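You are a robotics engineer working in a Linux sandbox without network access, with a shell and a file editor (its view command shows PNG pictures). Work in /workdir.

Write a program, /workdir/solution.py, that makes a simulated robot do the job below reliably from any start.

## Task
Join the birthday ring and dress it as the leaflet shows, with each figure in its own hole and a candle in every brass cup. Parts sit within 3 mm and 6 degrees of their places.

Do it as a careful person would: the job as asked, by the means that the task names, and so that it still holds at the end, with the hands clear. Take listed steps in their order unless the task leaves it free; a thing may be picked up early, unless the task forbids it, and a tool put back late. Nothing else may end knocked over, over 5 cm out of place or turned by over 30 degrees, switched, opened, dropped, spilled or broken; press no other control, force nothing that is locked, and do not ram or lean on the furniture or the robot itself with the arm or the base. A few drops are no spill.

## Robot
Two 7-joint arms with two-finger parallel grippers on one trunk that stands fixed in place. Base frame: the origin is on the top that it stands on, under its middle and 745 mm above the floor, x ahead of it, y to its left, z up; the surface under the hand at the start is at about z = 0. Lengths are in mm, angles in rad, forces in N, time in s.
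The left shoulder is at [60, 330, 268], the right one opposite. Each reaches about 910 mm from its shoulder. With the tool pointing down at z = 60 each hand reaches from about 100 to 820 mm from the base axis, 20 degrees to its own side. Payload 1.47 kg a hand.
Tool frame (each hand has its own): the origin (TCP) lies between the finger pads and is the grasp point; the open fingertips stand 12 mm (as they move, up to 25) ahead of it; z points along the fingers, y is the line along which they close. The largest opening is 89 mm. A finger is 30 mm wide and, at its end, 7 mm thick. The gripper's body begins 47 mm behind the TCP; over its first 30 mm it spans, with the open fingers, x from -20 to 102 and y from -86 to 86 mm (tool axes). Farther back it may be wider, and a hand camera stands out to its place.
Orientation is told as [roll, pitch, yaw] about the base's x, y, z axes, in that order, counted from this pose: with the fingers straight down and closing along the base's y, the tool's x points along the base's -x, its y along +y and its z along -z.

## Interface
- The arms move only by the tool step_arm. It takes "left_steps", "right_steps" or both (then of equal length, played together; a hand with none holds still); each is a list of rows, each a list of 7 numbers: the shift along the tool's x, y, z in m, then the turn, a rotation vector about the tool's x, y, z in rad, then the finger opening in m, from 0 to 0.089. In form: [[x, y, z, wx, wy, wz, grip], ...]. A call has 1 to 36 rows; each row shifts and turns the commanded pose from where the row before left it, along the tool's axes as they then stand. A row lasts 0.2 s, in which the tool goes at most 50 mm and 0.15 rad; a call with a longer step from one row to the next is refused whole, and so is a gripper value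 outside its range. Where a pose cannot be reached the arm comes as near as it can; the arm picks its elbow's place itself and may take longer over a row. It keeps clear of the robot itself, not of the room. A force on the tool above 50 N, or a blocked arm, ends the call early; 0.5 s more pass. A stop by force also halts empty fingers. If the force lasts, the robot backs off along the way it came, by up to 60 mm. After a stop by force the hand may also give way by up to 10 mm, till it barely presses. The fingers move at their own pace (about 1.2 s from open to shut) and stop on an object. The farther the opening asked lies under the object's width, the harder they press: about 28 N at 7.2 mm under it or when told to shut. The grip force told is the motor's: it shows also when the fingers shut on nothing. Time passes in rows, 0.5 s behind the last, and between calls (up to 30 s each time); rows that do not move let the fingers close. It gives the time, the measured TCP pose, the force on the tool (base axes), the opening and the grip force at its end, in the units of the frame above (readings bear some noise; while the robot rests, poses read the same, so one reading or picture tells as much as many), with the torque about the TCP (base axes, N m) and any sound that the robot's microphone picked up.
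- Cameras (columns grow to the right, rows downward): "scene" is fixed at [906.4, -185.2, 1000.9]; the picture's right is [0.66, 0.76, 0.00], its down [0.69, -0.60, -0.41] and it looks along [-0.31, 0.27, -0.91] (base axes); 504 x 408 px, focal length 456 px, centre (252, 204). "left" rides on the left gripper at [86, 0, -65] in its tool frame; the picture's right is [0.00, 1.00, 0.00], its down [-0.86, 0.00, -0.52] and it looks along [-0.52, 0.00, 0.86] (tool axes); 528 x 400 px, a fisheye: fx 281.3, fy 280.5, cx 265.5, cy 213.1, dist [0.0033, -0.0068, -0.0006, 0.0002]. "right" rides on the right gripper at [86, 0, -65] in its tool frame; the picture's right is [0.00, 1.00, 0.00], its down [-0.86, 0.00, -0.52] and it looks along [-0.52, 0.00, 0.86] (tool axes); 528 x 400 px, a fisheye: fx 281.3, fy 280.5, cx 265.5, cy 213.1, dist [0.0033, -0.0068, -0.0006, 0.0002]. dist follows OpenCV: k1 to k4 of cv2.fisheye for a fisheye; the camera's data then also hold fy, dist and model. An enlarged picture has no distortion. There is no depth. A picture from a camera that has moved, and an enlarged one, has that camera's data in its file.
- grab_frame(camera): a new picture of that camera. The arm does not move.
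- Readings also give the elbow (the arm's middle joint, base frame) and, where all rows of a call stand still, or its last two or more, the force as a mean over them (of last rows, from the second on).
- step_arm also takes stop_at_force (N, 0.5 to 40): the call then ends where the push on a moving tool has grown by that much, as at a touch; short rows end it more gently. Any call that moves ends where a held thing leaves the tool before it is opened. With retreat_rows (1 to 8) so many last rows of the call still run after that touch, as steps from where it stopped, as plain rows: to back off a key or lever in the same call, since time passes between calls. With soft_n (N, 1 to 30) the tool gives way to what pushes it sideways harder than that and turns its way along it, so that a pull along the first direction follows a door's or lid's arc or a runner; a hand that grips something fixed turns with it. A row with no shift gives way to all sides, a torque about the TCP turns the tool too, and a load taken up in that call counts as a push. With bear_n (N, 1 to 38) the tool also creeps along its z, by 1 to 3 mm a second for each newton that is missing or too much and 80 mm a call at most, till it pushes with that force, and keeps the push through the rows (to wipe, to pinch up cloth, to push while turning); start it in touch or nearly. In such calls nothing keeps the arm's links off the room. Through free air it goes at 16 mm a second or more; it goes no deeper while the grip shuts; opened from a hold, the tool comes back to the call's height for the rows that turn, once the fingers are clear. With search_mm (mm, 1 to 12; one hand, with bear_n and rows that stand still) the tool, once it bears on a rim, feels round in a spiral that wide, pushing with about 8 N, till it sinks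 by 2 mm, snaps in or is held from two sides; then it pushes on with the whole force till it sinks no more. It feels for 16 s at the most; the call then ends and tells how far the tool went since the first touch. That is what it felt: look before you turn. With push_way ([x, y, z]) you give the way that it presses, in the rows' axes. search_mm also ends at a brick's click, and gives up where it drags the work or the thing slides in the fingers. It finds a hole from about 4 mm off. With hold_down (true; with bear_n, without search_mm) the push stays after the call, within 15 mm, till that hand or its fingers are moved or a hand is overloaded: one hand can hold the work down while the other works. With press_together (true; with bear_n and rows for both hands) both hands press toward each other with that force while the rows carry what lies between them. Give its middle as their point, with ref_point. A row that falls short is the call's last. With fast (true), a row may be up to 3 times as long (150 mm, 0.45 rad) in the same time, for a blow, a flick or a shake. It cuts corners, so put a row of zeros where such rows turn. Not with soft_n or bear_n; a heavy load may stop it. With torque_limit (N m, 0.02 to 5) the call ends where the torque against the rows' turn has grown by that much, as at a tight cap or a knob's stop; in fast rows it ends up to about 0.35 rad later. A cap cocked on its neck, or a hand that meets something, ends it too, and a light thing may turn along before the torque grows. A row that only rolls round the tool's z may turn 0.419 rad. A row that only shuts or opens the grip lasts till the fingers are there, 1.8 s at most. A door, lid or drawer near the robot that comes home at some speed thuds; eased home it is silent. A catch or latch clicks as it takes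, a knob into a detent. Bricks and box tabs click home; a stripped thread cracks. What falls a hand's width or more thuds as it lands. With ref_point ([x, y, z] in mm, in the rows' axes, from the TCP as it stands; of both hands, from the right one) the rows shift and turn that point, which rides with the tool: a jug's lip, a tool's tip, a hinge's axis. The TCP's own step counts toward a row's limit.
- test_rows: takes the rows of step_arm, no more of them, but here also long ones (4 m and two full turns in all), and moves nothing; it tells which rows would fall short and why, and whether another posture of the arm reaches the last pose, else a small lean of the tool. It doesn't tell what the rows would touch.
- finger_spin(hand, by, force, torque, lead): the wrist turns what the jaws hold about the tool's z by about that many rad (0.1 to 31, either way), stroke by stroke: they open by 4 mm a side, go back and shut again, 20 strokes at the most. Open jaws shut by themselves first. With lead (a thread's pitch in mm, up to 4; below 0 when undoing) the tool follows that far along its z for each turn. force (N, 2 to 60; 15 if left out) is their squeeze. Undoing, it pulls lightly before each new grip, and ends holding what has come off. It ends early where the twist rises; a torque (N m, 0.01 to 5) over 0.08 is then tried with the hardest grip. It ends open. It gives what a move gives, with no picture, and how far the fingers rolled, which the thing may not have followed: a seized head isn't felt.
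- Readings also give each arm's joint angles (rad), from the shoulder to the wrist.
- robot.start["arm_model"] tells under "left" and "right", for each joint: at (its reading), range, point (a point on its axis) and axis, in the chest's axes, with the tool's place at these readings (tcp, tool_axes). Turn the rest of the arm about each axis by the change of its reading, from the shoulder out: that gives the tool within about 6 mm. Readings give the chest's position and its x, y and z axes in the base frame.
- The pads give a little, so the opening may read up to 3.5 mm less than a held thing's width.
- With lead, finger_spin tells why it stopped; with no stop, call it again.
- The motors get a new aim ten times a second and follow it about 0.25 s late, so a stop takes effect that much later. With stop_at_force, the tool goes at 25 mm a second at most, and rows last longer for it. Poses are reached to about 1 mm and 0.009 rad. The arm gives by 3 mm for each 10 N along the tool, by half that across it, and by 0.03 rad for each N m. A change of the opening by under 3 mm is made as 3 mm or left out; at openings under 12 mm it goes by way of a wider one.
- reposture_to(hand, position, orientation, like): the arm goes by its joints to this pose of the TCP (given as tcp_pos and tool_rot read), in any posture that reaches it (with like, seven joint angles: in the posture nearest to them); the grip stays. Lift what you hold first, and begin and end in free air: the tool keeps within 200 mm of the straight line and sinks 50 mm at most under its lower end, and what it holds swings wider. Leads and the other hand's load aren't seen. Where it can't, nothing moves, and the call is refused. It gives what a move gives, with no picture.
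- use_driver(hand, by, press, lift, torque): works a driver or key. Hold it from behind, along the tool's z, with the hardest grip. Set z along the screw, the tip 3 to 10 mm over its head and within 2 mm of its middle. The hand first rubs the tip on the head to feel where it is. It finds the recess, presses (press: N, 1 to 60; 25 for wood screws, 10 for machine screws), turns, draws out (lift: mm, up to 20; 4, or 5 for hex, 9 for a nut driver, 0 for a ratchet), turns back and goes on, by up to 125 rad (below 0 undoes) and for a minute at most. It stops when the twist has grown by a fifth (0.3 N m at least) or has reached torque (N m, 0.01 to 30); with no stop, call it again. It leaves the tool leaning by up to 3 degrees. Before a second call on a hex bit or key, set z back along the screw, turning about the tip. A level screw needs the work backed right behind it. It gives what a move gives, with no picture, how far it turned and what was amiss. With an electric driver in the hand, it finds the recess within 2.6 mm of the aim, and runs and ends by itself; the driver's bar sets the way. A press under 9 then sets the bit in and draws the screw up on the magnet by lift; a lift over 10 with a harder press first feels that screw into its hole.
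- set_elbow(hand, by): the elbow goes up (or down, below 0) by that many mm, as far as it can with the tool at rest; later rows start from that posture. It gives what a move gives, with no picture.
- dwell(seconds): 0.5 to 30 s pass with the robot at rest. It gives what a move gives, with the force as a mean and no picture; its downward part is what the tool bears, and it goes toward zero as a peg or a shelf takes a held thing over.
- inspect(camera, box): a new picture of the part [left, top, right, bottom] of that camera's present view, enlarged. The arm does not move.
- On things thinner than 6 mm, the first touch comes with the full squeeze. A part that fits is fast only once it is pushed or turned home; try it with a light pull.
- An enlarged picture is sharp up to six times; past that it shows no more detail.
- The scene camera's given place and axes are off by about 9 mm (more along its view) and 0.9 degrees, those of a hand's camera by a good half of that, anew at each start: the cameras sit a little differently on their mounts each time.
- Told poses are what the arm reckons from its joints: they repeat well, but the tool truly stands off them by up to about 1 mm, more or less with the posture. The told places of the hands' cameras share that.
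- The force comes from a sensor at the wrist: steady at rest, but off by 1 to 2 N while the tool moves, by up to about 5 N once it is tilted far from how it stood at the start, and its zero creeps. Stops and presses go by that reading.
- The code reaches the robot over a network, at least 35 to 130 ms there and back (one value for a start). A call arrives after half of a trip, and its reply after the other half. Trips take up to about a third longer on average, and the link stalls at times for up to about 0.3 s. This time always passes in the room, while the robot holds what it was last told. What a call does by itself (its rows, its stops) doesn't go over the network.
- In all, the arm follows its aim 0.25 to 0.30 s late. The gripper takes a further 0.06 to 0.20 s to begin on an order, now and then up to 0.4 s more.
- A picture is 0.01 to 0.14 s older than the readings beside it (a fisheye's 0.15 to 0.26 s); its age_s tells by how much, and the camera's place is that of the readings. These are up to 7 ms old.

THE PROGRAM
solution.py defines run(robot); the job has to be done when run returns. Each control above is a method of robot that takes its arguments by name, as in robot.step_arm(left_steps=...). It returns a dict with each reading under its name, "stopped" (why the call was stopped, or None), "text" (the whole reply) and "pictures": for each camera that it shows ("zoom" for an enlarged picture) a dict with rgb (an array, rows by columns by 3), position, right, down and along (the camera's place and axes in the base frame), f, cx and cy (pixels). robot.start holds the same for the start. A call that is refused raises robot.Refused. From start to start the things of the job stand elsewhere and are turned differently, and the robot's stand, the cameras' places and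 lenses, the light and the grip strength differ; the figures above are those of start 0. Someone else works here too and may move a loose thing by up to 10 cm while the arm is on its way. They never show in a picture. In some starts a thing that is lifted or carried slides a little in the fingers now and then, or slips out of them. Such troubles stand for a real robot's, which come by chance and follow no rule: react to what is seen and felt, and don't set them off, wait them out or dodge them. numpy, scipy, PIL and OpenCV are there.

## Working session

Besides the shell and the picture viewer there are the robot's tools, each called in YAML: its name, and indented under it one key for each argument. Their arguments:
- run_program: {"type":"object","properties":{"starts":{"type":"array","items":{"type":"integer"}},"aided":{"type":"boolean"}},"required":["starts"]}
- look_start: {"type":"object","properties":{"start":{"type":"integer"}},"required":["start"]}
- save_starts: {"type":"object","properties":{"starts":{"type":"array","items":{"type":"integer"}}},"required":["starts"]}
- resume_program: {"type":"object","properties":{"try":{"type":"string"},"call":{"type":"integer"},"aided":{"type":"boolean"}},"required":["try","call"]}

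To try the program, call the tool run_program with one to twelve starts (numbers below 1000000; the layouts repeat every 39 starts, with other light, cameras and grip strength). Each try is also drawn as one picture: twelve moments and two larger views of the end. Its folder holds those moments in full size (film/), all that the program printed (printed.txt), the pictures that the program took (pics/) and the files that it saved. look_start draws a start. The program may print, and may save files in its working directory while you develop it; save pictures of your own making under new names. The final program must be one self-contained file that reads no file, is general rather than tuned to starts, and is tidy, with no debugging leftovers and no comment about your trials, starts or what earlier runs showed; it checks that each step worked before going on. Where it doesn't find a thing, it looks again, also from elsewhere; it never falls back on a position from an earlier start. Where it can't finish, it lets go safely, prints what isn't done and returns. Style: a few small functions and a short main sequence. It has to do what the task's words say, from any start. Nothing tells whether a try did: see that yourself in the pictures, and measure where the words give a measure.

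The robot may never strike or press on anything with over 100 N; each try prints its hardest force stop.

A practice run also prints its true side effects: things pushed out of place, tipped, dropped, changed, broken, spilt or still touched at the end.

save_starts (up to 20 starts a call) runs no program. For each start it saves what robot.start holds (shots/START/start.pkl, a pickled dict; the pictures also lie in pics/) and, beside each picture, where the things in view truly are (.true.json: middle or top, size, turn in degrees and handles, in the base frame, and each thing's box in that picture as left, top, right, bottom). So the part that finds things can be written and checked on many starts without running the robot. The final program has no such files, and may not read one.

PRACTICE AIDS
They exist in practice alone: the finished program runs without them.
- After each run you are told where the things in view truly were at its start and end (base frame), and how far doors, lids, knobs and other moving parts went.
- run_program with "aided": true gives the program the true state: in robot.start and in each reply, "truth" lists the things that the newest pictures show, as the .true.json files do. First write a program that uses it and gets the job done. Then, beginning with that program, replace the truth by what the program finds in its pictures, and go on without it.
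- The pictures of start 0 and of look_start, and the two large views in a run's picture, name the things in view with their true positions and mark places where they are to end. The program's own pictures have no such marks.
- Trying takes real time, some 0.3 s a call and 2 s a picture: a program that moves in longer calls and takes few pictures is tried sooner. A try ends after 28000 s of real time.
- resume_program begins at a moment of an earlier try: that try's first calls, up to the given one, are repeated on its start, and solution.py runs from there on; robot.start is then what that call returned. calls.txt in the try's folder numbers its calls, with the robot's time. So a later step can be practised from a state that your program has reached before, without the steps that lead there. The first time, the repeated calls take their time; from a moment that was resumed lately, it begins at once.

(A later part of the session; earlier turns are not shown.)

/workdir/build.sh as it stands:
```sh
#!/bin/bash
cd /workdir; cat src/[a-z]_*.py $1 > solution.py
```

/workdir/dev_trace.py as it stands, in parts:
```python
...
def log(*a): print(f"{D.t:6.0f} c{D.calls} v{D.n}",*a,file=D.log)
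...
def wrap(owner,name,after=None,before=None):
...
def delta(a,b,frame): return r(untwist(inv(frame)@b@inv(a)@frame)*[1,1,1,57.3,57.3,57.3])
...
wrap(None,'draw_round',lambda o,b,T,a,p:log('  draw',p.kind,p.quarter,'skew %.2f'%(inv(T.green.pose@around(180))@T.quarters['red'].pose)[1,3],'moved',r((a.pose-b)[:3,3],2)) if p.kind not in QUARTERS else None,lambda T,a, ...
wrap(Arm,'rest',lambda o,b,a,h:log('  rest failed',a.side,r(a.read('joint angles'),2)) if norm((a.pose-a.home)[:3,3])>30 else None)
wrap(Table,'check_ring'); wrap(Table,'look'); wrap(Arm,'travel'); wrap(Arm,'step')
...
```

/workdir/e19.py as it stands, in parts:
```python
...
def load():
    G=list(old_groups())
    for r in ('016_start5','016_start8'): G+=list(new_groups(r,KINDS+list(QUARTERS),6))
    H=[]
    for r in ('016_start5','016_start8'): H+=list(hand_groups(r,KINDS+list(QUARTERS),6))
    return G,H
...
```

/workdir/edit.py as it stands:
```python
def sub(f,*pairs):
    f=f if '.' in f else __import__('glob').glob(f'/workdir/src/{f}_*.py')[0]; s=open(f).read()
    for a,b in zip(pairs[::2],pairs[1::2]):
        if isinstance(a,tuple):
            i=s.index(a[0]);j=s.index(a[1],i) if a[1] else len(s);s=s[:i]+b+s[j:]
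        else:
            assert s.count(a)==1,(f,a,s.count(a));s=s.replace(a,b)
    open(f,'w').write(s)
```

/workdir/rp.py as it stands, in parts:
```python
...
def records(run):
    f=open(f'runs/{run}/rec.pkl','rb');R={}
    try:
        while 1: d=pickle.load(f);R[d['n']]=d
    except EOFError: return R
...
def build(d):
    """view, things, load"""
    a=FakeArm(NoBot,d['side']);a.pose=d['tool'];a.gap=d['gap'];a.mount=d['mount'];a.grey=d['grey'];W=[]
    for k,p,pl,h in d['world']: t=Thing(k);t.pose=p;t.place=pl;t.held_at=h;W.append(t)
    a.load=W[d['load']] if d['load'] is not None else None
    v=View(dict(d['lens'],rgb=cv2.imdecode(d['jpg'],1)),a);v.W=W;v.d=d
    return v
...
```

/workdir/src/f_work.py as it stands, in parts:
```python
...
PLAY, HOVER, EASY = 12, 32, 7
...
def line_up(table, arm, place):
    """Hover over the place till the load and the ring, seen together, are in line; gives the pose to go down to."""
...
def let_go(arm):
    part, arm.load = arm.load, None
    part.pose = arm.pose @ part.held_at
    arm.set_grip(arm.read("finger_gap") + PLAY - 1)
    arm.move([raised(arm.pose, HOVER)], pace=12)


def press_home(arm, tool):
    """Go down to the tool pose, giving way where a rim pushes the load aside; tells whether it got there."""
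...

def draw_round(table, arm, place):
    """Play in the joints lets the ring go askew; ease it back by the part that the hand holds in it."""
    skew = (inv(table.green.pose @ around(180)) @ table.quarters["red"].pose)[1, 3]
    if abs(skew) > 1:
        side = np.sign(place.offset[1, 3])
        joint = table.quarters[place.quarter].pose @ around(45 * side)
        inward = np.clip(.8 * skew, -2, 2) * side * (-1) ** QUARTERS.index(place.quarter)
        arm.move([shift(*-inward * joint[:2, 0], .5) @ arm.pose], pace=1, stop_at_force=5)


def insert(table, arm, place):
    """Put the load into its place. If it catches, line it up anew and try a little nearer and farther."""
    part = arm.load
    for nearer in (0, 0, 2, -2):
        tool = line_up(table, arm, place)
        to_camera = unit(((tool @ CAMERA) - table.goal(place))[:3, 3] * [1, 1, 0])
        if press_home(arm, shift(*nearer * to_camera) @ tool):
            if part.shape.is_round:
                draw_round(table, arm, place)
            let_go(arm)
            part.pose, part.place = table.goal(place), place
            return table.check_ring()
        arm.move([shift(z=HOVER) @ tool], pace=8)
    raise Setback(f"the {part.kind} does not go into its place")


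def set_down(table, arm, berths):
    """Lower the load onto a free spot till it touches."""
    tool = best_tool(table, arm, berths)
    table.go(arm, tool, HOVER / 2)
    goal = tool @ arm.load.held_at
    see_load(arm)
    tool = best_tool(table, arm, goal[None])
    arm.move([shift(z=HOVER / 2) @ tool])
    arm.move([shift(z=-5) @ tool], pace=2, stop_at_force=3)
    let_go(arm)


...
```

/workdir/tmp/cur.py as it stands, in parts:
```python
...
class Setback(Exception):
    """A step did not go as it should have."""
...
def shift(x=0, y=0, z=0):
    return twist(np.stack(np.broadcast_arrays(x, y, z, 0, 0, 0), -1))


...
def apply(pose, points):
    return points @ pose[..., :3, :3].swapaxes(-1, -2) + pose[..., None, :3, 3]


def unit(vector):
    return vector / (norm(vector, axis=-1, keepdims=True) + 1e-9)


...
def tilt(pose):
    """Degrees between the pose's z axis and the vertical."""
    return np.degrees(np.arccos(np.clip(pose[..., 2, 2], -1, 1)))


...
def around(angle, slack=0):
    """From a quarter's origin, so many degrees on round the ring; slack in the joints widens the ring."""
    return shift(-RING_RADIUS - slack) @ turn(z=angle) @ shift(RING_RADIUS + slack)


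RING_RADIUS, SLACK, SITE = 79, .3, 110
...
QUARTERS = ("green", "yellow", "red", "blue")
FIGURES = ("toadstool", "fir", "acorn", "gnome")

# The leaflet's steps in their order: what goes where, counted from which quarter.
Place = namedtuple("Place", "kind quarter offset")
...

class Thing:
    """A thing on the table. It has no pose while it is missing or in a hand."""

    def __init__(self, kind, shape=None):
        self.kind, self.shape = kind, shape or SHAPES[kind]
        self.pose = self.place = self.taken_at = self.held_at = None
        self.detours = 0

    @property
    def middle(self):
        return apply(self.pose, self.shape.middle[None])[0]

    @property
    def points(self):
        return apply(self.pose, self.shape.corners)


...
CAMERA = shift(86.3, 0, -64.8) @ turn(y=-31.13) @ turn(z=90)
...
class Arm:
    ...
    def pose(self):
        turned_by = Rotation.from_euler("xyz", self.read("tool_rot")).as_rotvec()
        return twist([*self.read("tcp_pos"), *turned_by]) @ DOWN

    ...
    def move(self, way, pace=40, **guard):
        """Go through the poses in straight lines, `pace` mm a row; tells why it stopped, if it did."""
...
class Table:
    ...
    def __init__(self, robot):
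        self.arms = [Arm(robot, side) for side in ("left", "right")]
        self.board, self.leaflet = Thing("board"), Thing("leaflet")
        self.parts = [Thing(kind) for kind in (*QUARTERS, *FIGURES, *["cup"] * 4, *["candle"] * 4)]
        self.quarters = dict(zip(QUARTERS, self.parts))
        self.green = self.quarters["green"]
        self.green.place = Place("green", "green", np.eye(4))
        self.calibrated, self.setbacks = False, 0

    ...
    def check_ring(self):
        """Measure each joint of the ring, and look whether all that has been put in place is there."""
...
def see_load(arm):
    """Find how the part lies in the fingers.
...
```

```bash
cd /workdir && export OMP_NUM_THREADS=1 && python3 - <<'E'
from edit import sub
sub('a', ('# The leaflet\'s steps','\n\nclass Thing'), '''# The leaflet's steps in their order: what goes where, counted from which quarter, and how deep.
Place = namedtuple("Place", "kind quarter offset depth")
PLACES = ([Place(kind, quarter, around(90, SLACK), 20) for quarter, kind in pairwise(QUARTERS)]
          + [Place("cup", quarter, around(-22.5) @ shift(z=8), 12) for quarter in QUARTERS]
          + [Place(kind, quarter, around(22.5) @ shift(z=8), 12) for quarter, kind in zip(QUARTERS, FIGURES)]
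          + [Place("candle", quarter, around(-22.5) @ shift(z=22), 14.5) for quarter in QUARTERS])
''')
sub('e','Place("green", "green", np.eye(4))','Place("green", "green", np.eye(4), 0)')
sub('f', ('def draw_round','def set_down'), '''def feel_slide(arm, rim):
    """A load that has met the rim at this height too soon must have slid down in the fingers."""
    part, tool = arm.load, arm.pose
    if 2.5 < (tool @ part.held_at)[2, 3] - rim < 20:
        as_taken = tool @ part.taken_at
        part.held_at = part.taken_at = inv(tool) @ shift(z=rim - as_taken[2, 3]) @ as_taken


def draw_round(table, arm, place):
    """Play in the joints lets the ring go askew; ease it back by the part that the hand holds in it."""
    skew = (inv(table.green.pose @ around(180)) @ table.quarters["red"].pose)[1, 3]
    if abs(skew) > 1.3:
        side = np.sign(place.offset[1, 3])
        joint = table.quarters[place.quarter].pose @ around(45 * side)
        inward = np.copysign(2, skew) * side * (-1) ** QUARTERS.index(place.quarter)
        arm.move([shift(*-inward * joint[:2, 0], .5) @ arm.pose], pace=1.5, stop_at_force=5)


def insert(table, arm, place):
    """Put the load into its place. If it catches, line it up anew and try a little nearer and farther."""
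    part = arm.load
    for nearer in (0, 0, 0, 2, -2):
        tool, goal = line_up(table, arm, place), table.goal(place)
        to_camera = unit((tool @ CAMERA - goal)[:3, 3] * [1, 1, 0])
        if press_home(arm, shift(*nearer * to_camera) @ tool):
            if part.shape.is_round:
                draw_round(table, arm, place)
            let_go(arm)
            part.pose, part.place = goal, place
            return table.check_ring()
        feel_slide(arm, goal[2, 3] + place.depth)
        arm.move([shift(z=HOVER - place.depth) @ arm.pose], pace=8)
    raise Setback(f"the {part.kind} does not go into its place")


''')
sub('f','for nearer in (0, 0, 0, 2, -2):','for nearer in (0, 0, 2, -2):')
sub('dev_trace.py', "wrap(Arm,'rest'", """wrap(None,'feel_slide',lambda o,b,a,rim:log('  feel',delta(b,a.load.held_at,shift(z=15))),lambda a,rim:a.load.held_at)
wrap(Arm,'rest'""")
E
grep -n "HOVER - place.depth" src/f_work.py
```

```text
214:        arm.move([shift(z=HOVER - place.depth) @ arm.pose], pace=8)
```

```bash
cd /workdir && export OMP_NUM_THREADS=1 && python3 - <<'E'
from edit import sub
sub('f','shift(z=HOVER - place.depth) @ arm.pose','shift(z=HOVER) @ arm.pose')
E
./build.sh dev_trace.py; python3 -c "import solution"; cat > e57.py <<'E'
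from rp import *
import cur
R=records('027_start112');d=R[180];v=build(d);part=v.load;part.taken_at=R[176]['world'][d['load']][3]
arm=v.arm;tool=arm.pose.copy();arm.pose=shift(z=127.5-tool[2,3])@tool
feel_slide(arm,31+14.5);arm.pose=tool
cur.snap=lambda *a:v
print(np.round((tool@part.held_at)[:3,3],1));see_load(arm);p=tool@part.held_at
print(np.round(apply(p,part.shape.middle[None]),1),tilt(p),[(x['centre'],x['tilt']) for x in d['truth'] if 'birthday candle' in x['name']])
E
python3 e57.py; python3 -m pyflakes solution.py 2>/dev/null | head; grep -n "def press_home" -A16 src/f_work.py | head -3; grep -c . runs/027_start112/calls.txt; sed -n 712,716p runs/027_start112/calls.txt | cut -c1-150
```

```text
[513.1 -74.2  49.9]
[[515.4 -77.   89.5]] 5.804699492178503 [([374.0, -20.0, 71.0], 0), ([415.0, -122.0, 71.0], 0), ([514.0, -75.0, 89.0], 7), ([370.0, 256.0, 49.0], 0)]
166:def press_home(arm, tool):
167-    """Go down to the tool pose, giving way where a rim pushes the load aside; tells whether it got there."""
168-    arm.move([shift(z=HOVER) @ tool])
889
712 1498.8 s step_arm
713 1500.0 s step_arm
714 1503.9 s step_arm
715 1504.8 s step_arm
716 1505.0 s inspect
```

run_program:
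  starts: [112]
  aided: true

```text
start 112: the program ran to its end; ended at 2467 s after 999 calls; force stops 0; side effects: br acorn on the floor; picture: runs/028_start112/film.png
truly, at the start (base frame, mm): yellow ring quarter middle [469.0, -265.0, 19.0], turned 90.0 degrees; red ring quarter middle [589.0, -39.0, 19.0], turned 115.0 degrees; blue ring quarter middle [318.0, -333.0, 19.0], turned -30.0 degrees; brass candle cup middle [442.0, 7.0, 23.0], turned 116.0 degrees; brass candle cup middle [581.0, 230.0, 23.0], turned -132.0 degrees; brass candle cup middle [598.0, 164.0, 23.0], turned 111.0 degrees; brass candle cup middle [542.0, 290.0, 23.0], turned -85.0 degrees; birthday candle middle [370.0, 94.0, 49.0], turned 90.0 degrees; birthday candle middle [370.0, 148.0, 49.0], turned 90.0 degrees; birthday candle middle [370.0, 202.0, 49.0], turned 90.0 degrees; birthday candle middle [370.0, 256.0, 49.0], turned 90.0 degrees; turned toadstool figure middle [550.0, 350.0, 29.0], turned -169.0 degrees; turned fir figure middle [403.0, -159.0, 44.0], turned -25.0 degrees; turned acorn figure middle [603.0, 317.0, 39.0], turned 11.0 degrees; turned gnome figure middle [405.0, 331.0, 36.0], turned 9.0 degrees; birthday ring leaflet middle [194.0, 39.0, 133.0], turned 90.0 degrees
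truly, at the end (base frame, mm): yellow ring quarter middle [448.0, -122.0, 19.0], turned -178.0 degrees; red ring quarter middle [517.0, -49.0, 19.0], turned -89.0 degrees; blue ring quarter middle [445.0, 19.0, 19.0], turned 2.0 degrees; brass candle cup middle [372.0, -24.0, 31.0], turned 68.0 degrees; brass candle cup middle [521.0, -79.0, 31.0], turned 176.0 degrees; brass candle cup middle [418.0, -126.0, 31.0], turned 58.0 degrees; brass candle cup middle [475.0, 23.0, 31.0], turned -126.0 degrees; birthday candle middle [370.0, 94.0, 49.0], turned 90.0 degrees; birthday candle middle [370.0, 148.0, 49.0], turned 90.0 degrees; birthday candle middle [370.0, 202.0, 49.0], turned 90.0 degrees; birthday candle middle [370.0, 256.0, 49.0], turned 90.0 degrees; turned toadstool figure middle [374.0, -85.0, 46.0], turned 112.0 degrees; turned fir figure middle [479.0, -124.0, 52.0], turned -6.0 degrees; turned acorn figure middle [728.0, -216.0, -730.0], turned -140.0 degrees; turned gnome figure middle [405.0, 331.0, 36.0], turned 9.0 degrees; green ring quarter middle [376.0, -55.0, 19.0], turned 92.0 degrees
Setback: the acorn has slipped.
Setback: a acorn is missing.
Setback: a acorn is missing.
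Setback: a acorn is missing.
Setback: a acorn is missing.
Setback: a acorn is missing.
Setback: a acorn is missing.
```

```bash
cd /workdir && n=$(grep -n "SETBACK" runs/028_start112/log.txt | head -1 | cut -d: -f1); sed -n $((n-22)),$((n+22))p runs/028_start112/log.txt | cut -c1-260; grep -E "draw|feel" runs/028_start112/log.txt; grep -E "  load|took" runs/028_start112/log.txt | cut -c1-150
```

```text
   971 c456 v114    step_arm {'stop_at_force': 4} stopped: stopped in row 13 (left hand): the force on the tool changed by as much as was asked; the commanded pose now lies on the row's line, as far along as the tool got [373.0, -83.8, 83.6] [0.4, 0.3, 0.0] 37
   974 c457 v114    step_arm {'bear_n': 7} stopped: None [373.3, -84.0, 73.4] [-1.5, 2.5, 7.8] 37.7 
   974 c457 v114   pressed True [0.6, -0.3, 0.8]
   974 c457 v114   draw toadstool green skew 0.67 moved [0.0, 0.0, 0.0]
  1010 c472 v117   ring 3 [1.2, -1.6, -0.4, -0.0, -0.0, -0.2] q=0.91
  1010 c472 v117   fills True toadstool green [-0.1, 0.4, 1.1] t0 h0.0 q=0.89 [err [0.1, -0.2, 1.2] true tilt 0]
  1010 c472 v117 == advance fir yellow
  1040 c482 v120   locate fir [364.8, -185.7, 8.3] t0 h22.6 q=0.90 [err [-0.2, -0.7, -0.7] true tilt 0]
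  1040 c482 v120   plan fir 24 left cost 1.5 lean 0 phi -0 w27.4 d[ 0.  0. 24.] 1s
  1061 c491 v121   took fir [-0.2, 0.5, 0.0, 0.0, -0.0, -0.0] q=0.66 gap 26.7
  1065 c494 v122   load [-0.3, -0.5, -0.3, -0.1, -0.1, -0.0] s=0.64 gap 26.7 [err [0.3, 0.3, 0.6] true tilt 1]
  1066 c496 v123   ring 1 [-1.7, 1.4, -0.1, -0.0, 0.0, 0.5] q=0.89
  1066 c496 v123   lined up [477.7, -124.1, 65.6] lean 0 [1.0, 0.6, -0.2, 1.5, 0.1, 1.0, 0.1]
  1072 c498 v123   pressed True [0.5, -0.3, 1.0]
  1072 c498 v123   draw fir yellow skew 0.75 moved [0.0, 0.0, 0.0]
  1095 c511 v126   ring 3 [1.3, -1.2, -0.2, -0.0, -0.0, -0.6] q=0.89
  1095 c511 v126   fills True fir yellow [0.2, 0.5, -0.5] t0 h0.0 q=0.95 [err [-0.2, -0.8, -0.7] true tilt 0]
  1095 c511 v126 == advance acorn red
  1128 c523 v129   locate acorn [602.2, 317.1, 8.5] t0 h24.3 q=0.94 [err [-0.8, 0.1, -1.0] true tilt 0]
  1128 c523 v129   plan acorn 24 left cost 0.7 lean 0 phi -0 w30.0 d[ 0.  0. 28.] 0s
  1139 c530 v130   took acorn [0.1, -0.0, 0.0, 0.0, -0.0, 0.0] q=0.92 gap 30.7
  1141 c531 v130    step_arm {} stopped: stopped in row 7 (left hand): the held thing left the tool; the commanded pose is now the measured one [559.0, 139.5, 101.6] [0.4, 0.1, -0.6] 0.0 
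  1141 c531 v130 !! SETBACK in step the acorn has slipped q=0.92
  1142 c532 v130    step_arm {} stopped: None [559.0, 139.6, 101.6] [0.4, -0.3, -0.7] 11.9 
  1292 c580 v147   locate acorn None q=0.24 
  1313 c589 v150   locate acorn None q=0.17 
  1313 c589 v150   find acorn None 
  1313 c589 v150 survey 33s board [474.7, -50.7, -0.0] t0 h-0.1 leaflet [286.1, 40.0, -0.0] t0 h0.1
  1333 c598 v153   ring 3 [0.7, -0.7, 0.4, 0.0, -0.0, -0.1] q=0.91
  1333 c598 v153 == advance acorn red
  1333 c598 v153 !! SETBACK in advance a acorn is missing q=0.84
  1480 c644 v170   locate acorn None q=0.14 
  1501 c653 v173   locate acorn None q=0.14 
  1518 c662 v176   locate acorn None q=0.17 
  1538 c671 v179   locate acorn None q=0.15 
  1538 c671 v179   find acorn None 
  1538 c671 v179 survey 37s board [473.7, -51.1, -0.0] t0 h-0.1 leaflet [287.6, 39.5, -0.0] t0 h0.0
  1559 c680 v182   ring 3 [0.9, -0.2, -0.1, -0.0, 0.0, -0.2] q=0.90
  1559 c680 v182 == advance acorn red
  1559 c680 v182 !! SETBACK in advance a acorn is missing q=0.75
  1718 c727 v199   locate acorn None q=0.18 
  1735 c736 v202   locate acorn None q=0.20 
  1753 c745 v205   locate acorn None q=0.17 
  1772 c754 v208   locate acorn None q=0.18 
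  1772 c754 v208   find acorn None 
   651 c297 v78   draw cup green skew 2.70 moved [-1.3, 1.4, 1.1]
   721 c336 v87   draw cup yellow skew 0.71 moved [0.0, 0.0, 0.0]
   803 c376 v96   draw cup red skew 1.76 moved [0.8, -1.0, 0.1]
   892 c417 v105   draw cup blue skew -0.87 moved [0.0, 0.0, 0.0]
   974 c457 v114   draw toadstool green skew 0.67 moved [0.0, 0.0, 0.0]
  1072 c498 v123   draw fir yellow skew 0.75 moved [0.0, 0.0, 0.0]
   291 c110 v34   took fir [-0.3, 0.7, 0.0, 0.0, -0.0, 0.0] q=0.74 gap 33.6
   294 c113 v35   load [-0.6, -0.6, -0.8, 0.0, -0.0, -0.0] s=0.68 gap 33.6 [err [-1.1, 1.2, 0.1] true tilt 0]
   361 c147 v42   took cup [0.2, 0.4, 0.0, -0.0, 0.0, 0.0] q=0.92 gap 19.1
   364 c150 v43   load [-0.6, -0.8, -0.6, -0.1, -0.0, 0.0] s=0.63 gap 19.1 [err [-1.3, 0.5, 0.1] true tilt 0]
   419 c175 v47   took yellow [-0.1, 0.1, 0.0, -0.0, 0.0, 0.0] q=0.82 gap 44.7
   424 c178 v48   load [0.7, -1.1, 0.8, -0.1, -0.2, 0.5] s=0.72 gap 44.7 [err [0.1, -0.8, 0.1] true tilt 0]
   494 c211 v56   took red [0.1, -0.0, -0.0, 0.0, -0.0, 0.0] q=0.94 gap 44.7
   504 c215 v57   load [5.5, -0.7, 0.0, -0.1, 0.2, 2.9] s=0.80 gap 44.7 [err [0.3, -0.1, -0.5] true tilt 0]
   508 c220 v59   load [0.1, 0.2, -0.1, -0.1, -0.0, 0.2] s=0.81 gap 44.7 [err [0.1, -0.5, 0.2] true tilt 0]
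   564 c251 v67   took blue [-0.1, -0.1, 0.0, 0.0, 0.0, -0.1] q=0.89 gap 44.7
   569 c254 v68   load [-0.3, -0.2, -0.4, -1.6, -0.7, -1.0] s=0.73 gap 44.7 [err [1.0, -0.4, -0.1] true tilt 1]
   640 c289 v76   took cup [-0.9, 0.6, 0.0, -0.0, -0.0, -0.0] q=0.92 gap 20.3
   644 c292 v77   load [0.3, 0.3, 0.3, -0.1, 0.0, 0.0] s=0.68 gap 20.3 [err [-0.6, 0.2, 0.1] true tilt 0]
   710 c329 v85   took cup [-0.1, 0.2, 0.0, -0.0, 0.0, -0.0] q=0.90 gap 20.3
   715 c332 v86   load [-0.6, -0.7, -0.6, -0.0, -0.0, -0.0] s=0.70 gap 20.3 [err [-1.1, 0.5, 0.6] true tilt 0]
   789 c367 v94   took cup [0.1, -0.0, 0.0, -0.0, 0.0, -0.0] q=0.91 gap 20.3
   793 c370 v95   load [-0.1, -0.9, -0.2, 0.0, -0.1, -0.0] s=0.71 gap 20.3 [err [-1.4, 1.1, -0.0] true tilt 0]
   880 c409 v103   took cup [-0.2, -0.0, 0.0, -0.0, -0.0, 0.0] q=0.90 gap 19.1
   884 c412 v104   load [-0.0, -0.7, -0.1, 0.4, -0.0, -0.0] s=0.67 gap 19.1 [err [-1.3, 0.6, -0.1] true tilt 0]
   961 c449 v112   took toadstool [0.1, 0.0, 0.0, 0.0, 0.0, -0.0] q=0.81 gap 37.7
   966 c452 v113   load [0.4, -0.3, 0.3, 0.8, 0.1, 0.0] s=0.68 gap 37.7 [err [-0.4, 0.7, 1.2] true tilt 0]
  1061 c491 v121   took fir [-0.2, 0.5, 0.0, 0.0, -0.0, -0.0] q=0.66 gap 26.7
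  1065 c494 v122   load [-0.3, -0.5, -0.3, -0.1, -0.1, -0.0] s=0.64 gap 26.7 [err [0.3, 0.3, 0.6] true tilt 1]
  1139 c530 v130   took acorn [0.1, -0.0, 0.0, 0.0, -0.0, 0.0] q=0.92 gap 30.7
```

View /workdir/runs/028_start112/film.png

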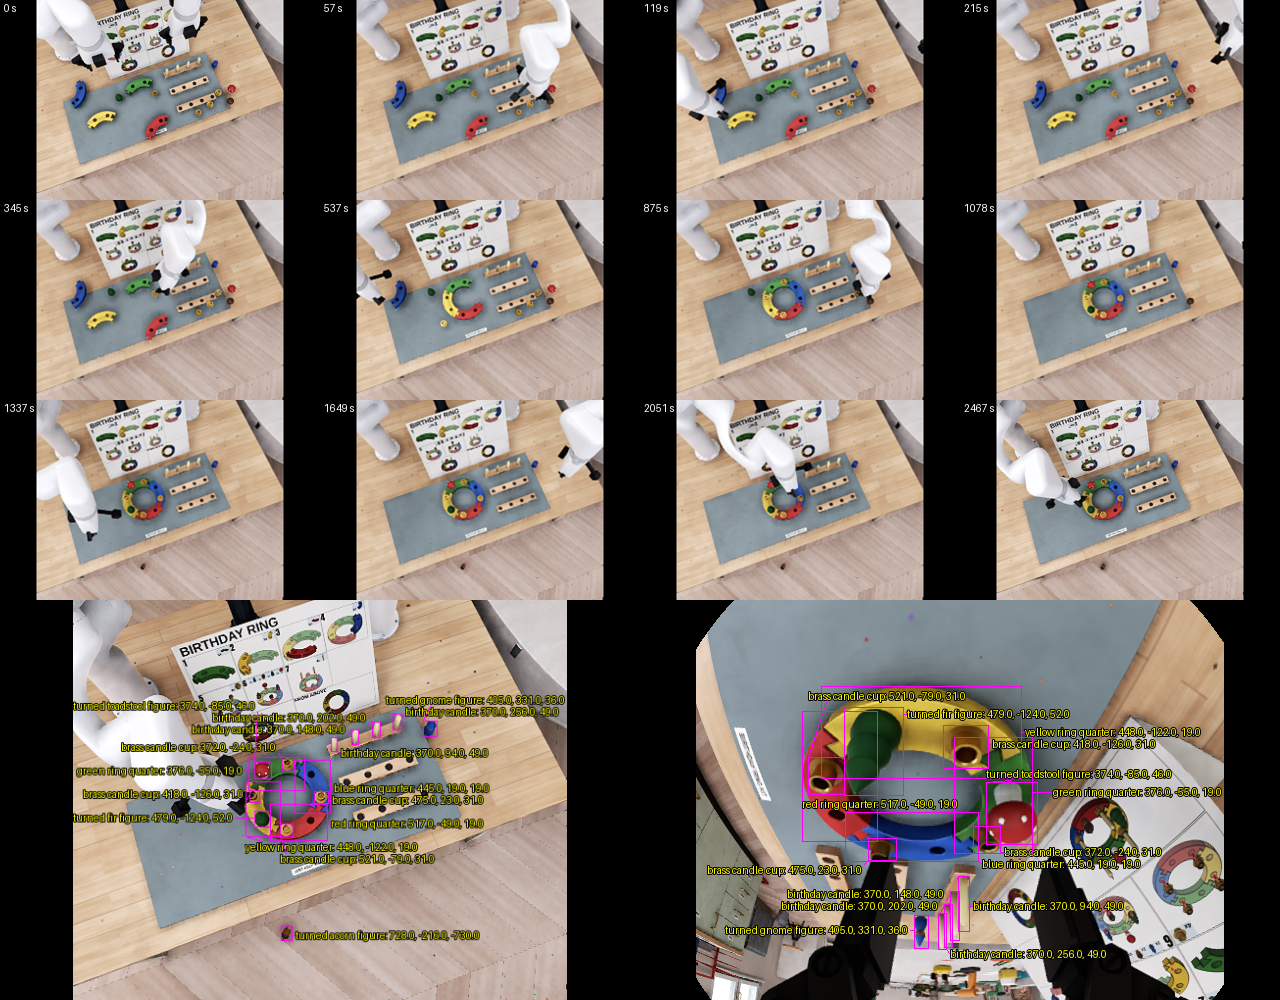

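```bash
cd /workdir && for f in runs/0{17,18,19,20,21,22,23,24,25,27,28}_*/log.txt; do grep -H -A9 "left the tool" $f | grep -E "left the tool|SETBACK|  find " | sed -e 's/step_arm {} stopped: stopped in//' -e 's/the held thing left the tool; the commanded pose is now the measured one//' -e 's/runs.//' -e 's/.log.txt//' | cut -c1-170; done; ls -d runs/0{19,20,21,22,23,24,25,27,28}_* | wc -l; grep -h "SETBACK" runs/02[2-8]_*/log.txt | sed 's/.*SETBACK//' | sed 's/q=.*//' | sort | uniq -c | sort -rn
```

```text
017_start1:  1212 c464 v130     row 7 (left hand):  [438.4, -27.4, 107.7] [0.1, -0.3, 0.9] 0.0 
017_start1-  1212 c464 v130 !! SETBACK in step the cup has slipped q=0.73
017_start1-  1297 c495 v142   find cup [426.7, -112.2, 24.6] t104 h-159.2 [err [-0.6, 0.7, -1.8] true tilt 107]
017_start27:   409 c172 v49     row 3 (left hand):  [469.8, -178.2, 69.0] [-0.4, -0.5, -0.3] 21.3 
017_start27-   409 c172 v49 !! SETBACK in step the blue has slipped q=0.81
017_start27-   411 c173 v49 !! SETBACK in step the blue has slipped q=0.81
017_start27-   504 c204 v61   find blue [452.0, -196.1, 9.5] t2 h-5.5 [err [0.1, -1.2, 0.3] true tilt 0]
017_start27-   559 c214 v64   find gnome [640.1, 418.0, 24.8] t106 h96.7 [err [0.5, 1.4, 1.1] true tilt 106]
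017_start7:   422 c163 v46     row 10 (right hand):  [625.1, -7.7, 72.0] [-0.7, -0.2, -0.3] 32.8 
017_start7-   422 c163 v46 !! SETBACK in step the red has slipped q=0.94
017_start7-   426 c164 v46 !! SETBACK in step the red has slipped q=0.94
017_start7-   518 c194 v58   find red [623.4, -5.2, 9.4] t2 h0.3 [err [-0.9, -0.0, 0.6] true tilt 0]
020_start39:   541 c220 v60     row 3 (right hand):  [416.9, -281.4, 68.6] [0.2, -0.2, -0.3] 26.4 
020_start39-   541 c220 v60 !! SETBACK in step the blue has slipped q=0.91
020_start39-   640 c256 v74   find blue [416.4, -268.7, 8.9] t0 h-177.5 [err [1.0, -0.5, -0.1] true tilt 0]
020_start39:   943 c400 v108     row 4 (left hand):  [662.1, 235.6, 143.6] [0.2, 0.8, 1.0] 0.0 
020_start39-   943 c400 v108 !! SETBACK in step the cup has slipped q=0.92
020_start39-  1101 c445 v125   find cup [670.8, 255.1, 16.0] t63 h-67.2 [err [1.7, 0.7, 0.4] true tilt 63]
020_start46:  1253 c529 v142     row 12 (left hand):  [692.4, 67.9, 62.9] [0.8, 0.9, -0.1] 0.0 
020_start46-  1253 c529 v142 !! SETBACK in step the fir has slipped q=0.95
020_start46-  1366 c567 v156   find fir [696.7, 175.3, 29.0] t101 h-90.9 [err [-0.6, -0.1, -0.4] true tilt 100]
020_start46:  1441 c596 v163     row 6 (right hand):  [675.4, 85.5, 133.3] [-0.1, 0.2, 0.3] 0.0 
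020_start46-  1441 c596 v163 !! SETBACK in step the fir has slipped q=0.95
020_start46-  1549 c633 v177   find fir [698.9, 163.5, 28.5] t101 h-92.8 [err [1.3, 0.2, -1.0] true tilt 100]
020_start52:   902 c408 v103     row 3 (right hand):  [293.2, 51.5, 82.3] [-0.8, 0.0, 0.3] 0.0 
020_start52-   902 c408 v103 !! SETBACK in step the fir has slipped q=0.84
020_start52-  1014 c444 v117   find fir [305.9, 54.6, 4.9] t46 h173.1 [err [-2.2, -1.3, -0.8] true tilt 44]
020_start56:   366 c139 v40     row 19 (right hand):  [675.5, -140.4, 77.6] [0.4, -0.4, -0.2] 22.4 
020_start56-   366 c139 v40 !! SETBACK in step the red has slipped q=0.92
020_start56-   462 c174 v54   find red [684.3, -146.2, 9.5] t3 h120.9 [err [-0.0, 1.1, 0.2] true tilt 0]
023_start113:   507 c194 v61     row 1 (right hand):  [634.8, -294.3, 72.4] [-0.5, 0.2, -0.2] 0.0 
023_start113-   507 c194 v61 !! SETBACK in step the red has slipped q=0.92
023_start113-   610 c229 v75   find red [635.1, -296.9, 9.2] t2 h-24.9 [err [-0.4, 0.8, 0.4] true tilt 0]
025_start135:   371 c140 v39     row 1 (left hand):  [472.1, -201.8, 69.0] [-0.1, 0.1, -0.4] 0.0 
025_start135-   371 c140 v39 !! SETBACK in step the yellow has slipped q=0.63
025_start135-   476 c177 v53   find yellow [469.0, -204.3, 9.2] t0 h-74.4 [err [1.8, 0.0, 0.2] true tilt 0]
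025_start135:   784 c334 v91     row 8 (left hand):  [448.0, -8.8, 91.1] [0.6, 0.2, -0.8] 0.0 
025_start135-   784 c334 v91 !! SETBACK in step the cup has slipped q=0.92
025_start135-   920 c380 v108   find cup [522.7, 23.5, 25.3] t30 h-123.9 [err [-1.1, -0.5, 0.6] true tilt 30]
025_start153:  1057 c473 v120     row 1 (left hand):  [623.4, 268.4, 95.0] [0.0, 0.0, 0.0] 0.0 
025_start153-  1057 c473 v120 !! SETBACK in step the acorn has slipped q=0.94
025_start153-  1195 c518 v137   find acorn [587.8, 271.4, 11.4] t83 h-82.2 [err [0.5, -0.6, -0.2] true tilt 84]
028_start112:  1141 c531 v130     row 7 (left hand):  [559.0, 139.5, 101.6] [0.4, 0.1, -0.6] 0.0 
028_start112-  1141 c531 v130 !! SETBACK in step the acorn has slipped q=0.92
028_start112-  1313 c589 v150   find acorn None 
028_start112-  1333 c598 v153 !! SETBACK in advance a acorn is missing q=0.84
55
      6  in advance a acorn is missing 
      4  in calibrate the left camera cannot make out the green quarter 
      3  in take the cup is not where it was 
      3  in insert the candle does not go into its place 
      2  in travel the left hand did not get there: there is no way 
      2  in step the yellow has slipped 
      2  in step the acorn has slipped 
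      2  in best_tool there is no way to set the toadstool down 
      2  in best_tool there is no way to set the fir down 
      1  in travel the right hand did not get there: there is no way 
      1  in take the yellow is not where it was 
      1  in take the red is not where it was 
      1  in take the blue is not where it was 
      1  in take the acorn is not where it was 
      1  in step the red has slipped 
      1  in step the cup has slipped 
      1  in insert the gnome does not go into its place 
      1  in follow_ring the ring is not where it was 
      1  in check_ring a fir is gone from its place 
      1  in advance a gnome is missing grep: runs/018_*/log.txt: No such file or directory
grep: runs/019_*/log.txt: No such file or directory
```

```bash
cd /workdir && export OMP_NUM_THREADS=1 && python3 - <<'E'
from edit import sub
sub('b','self.move(way, pace=43) if way','self.move(way, pace=15 if self.load else 43) if way')
sub('f','np.copysign(2, skew)','np.copysign(1.8, skew)','f"a {place.kind} is missing"','f"no {place.kind} is to be found"','f"a {mover.kind} is missing"','f"the {mover.kind} is not where it was"')
sub('e','f"a {part.kind} is gone','f"the {part.kind} is gone')
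E
./build.sh dev_trace.py; python3 -c "import solution"
```

```text
(no output)
```

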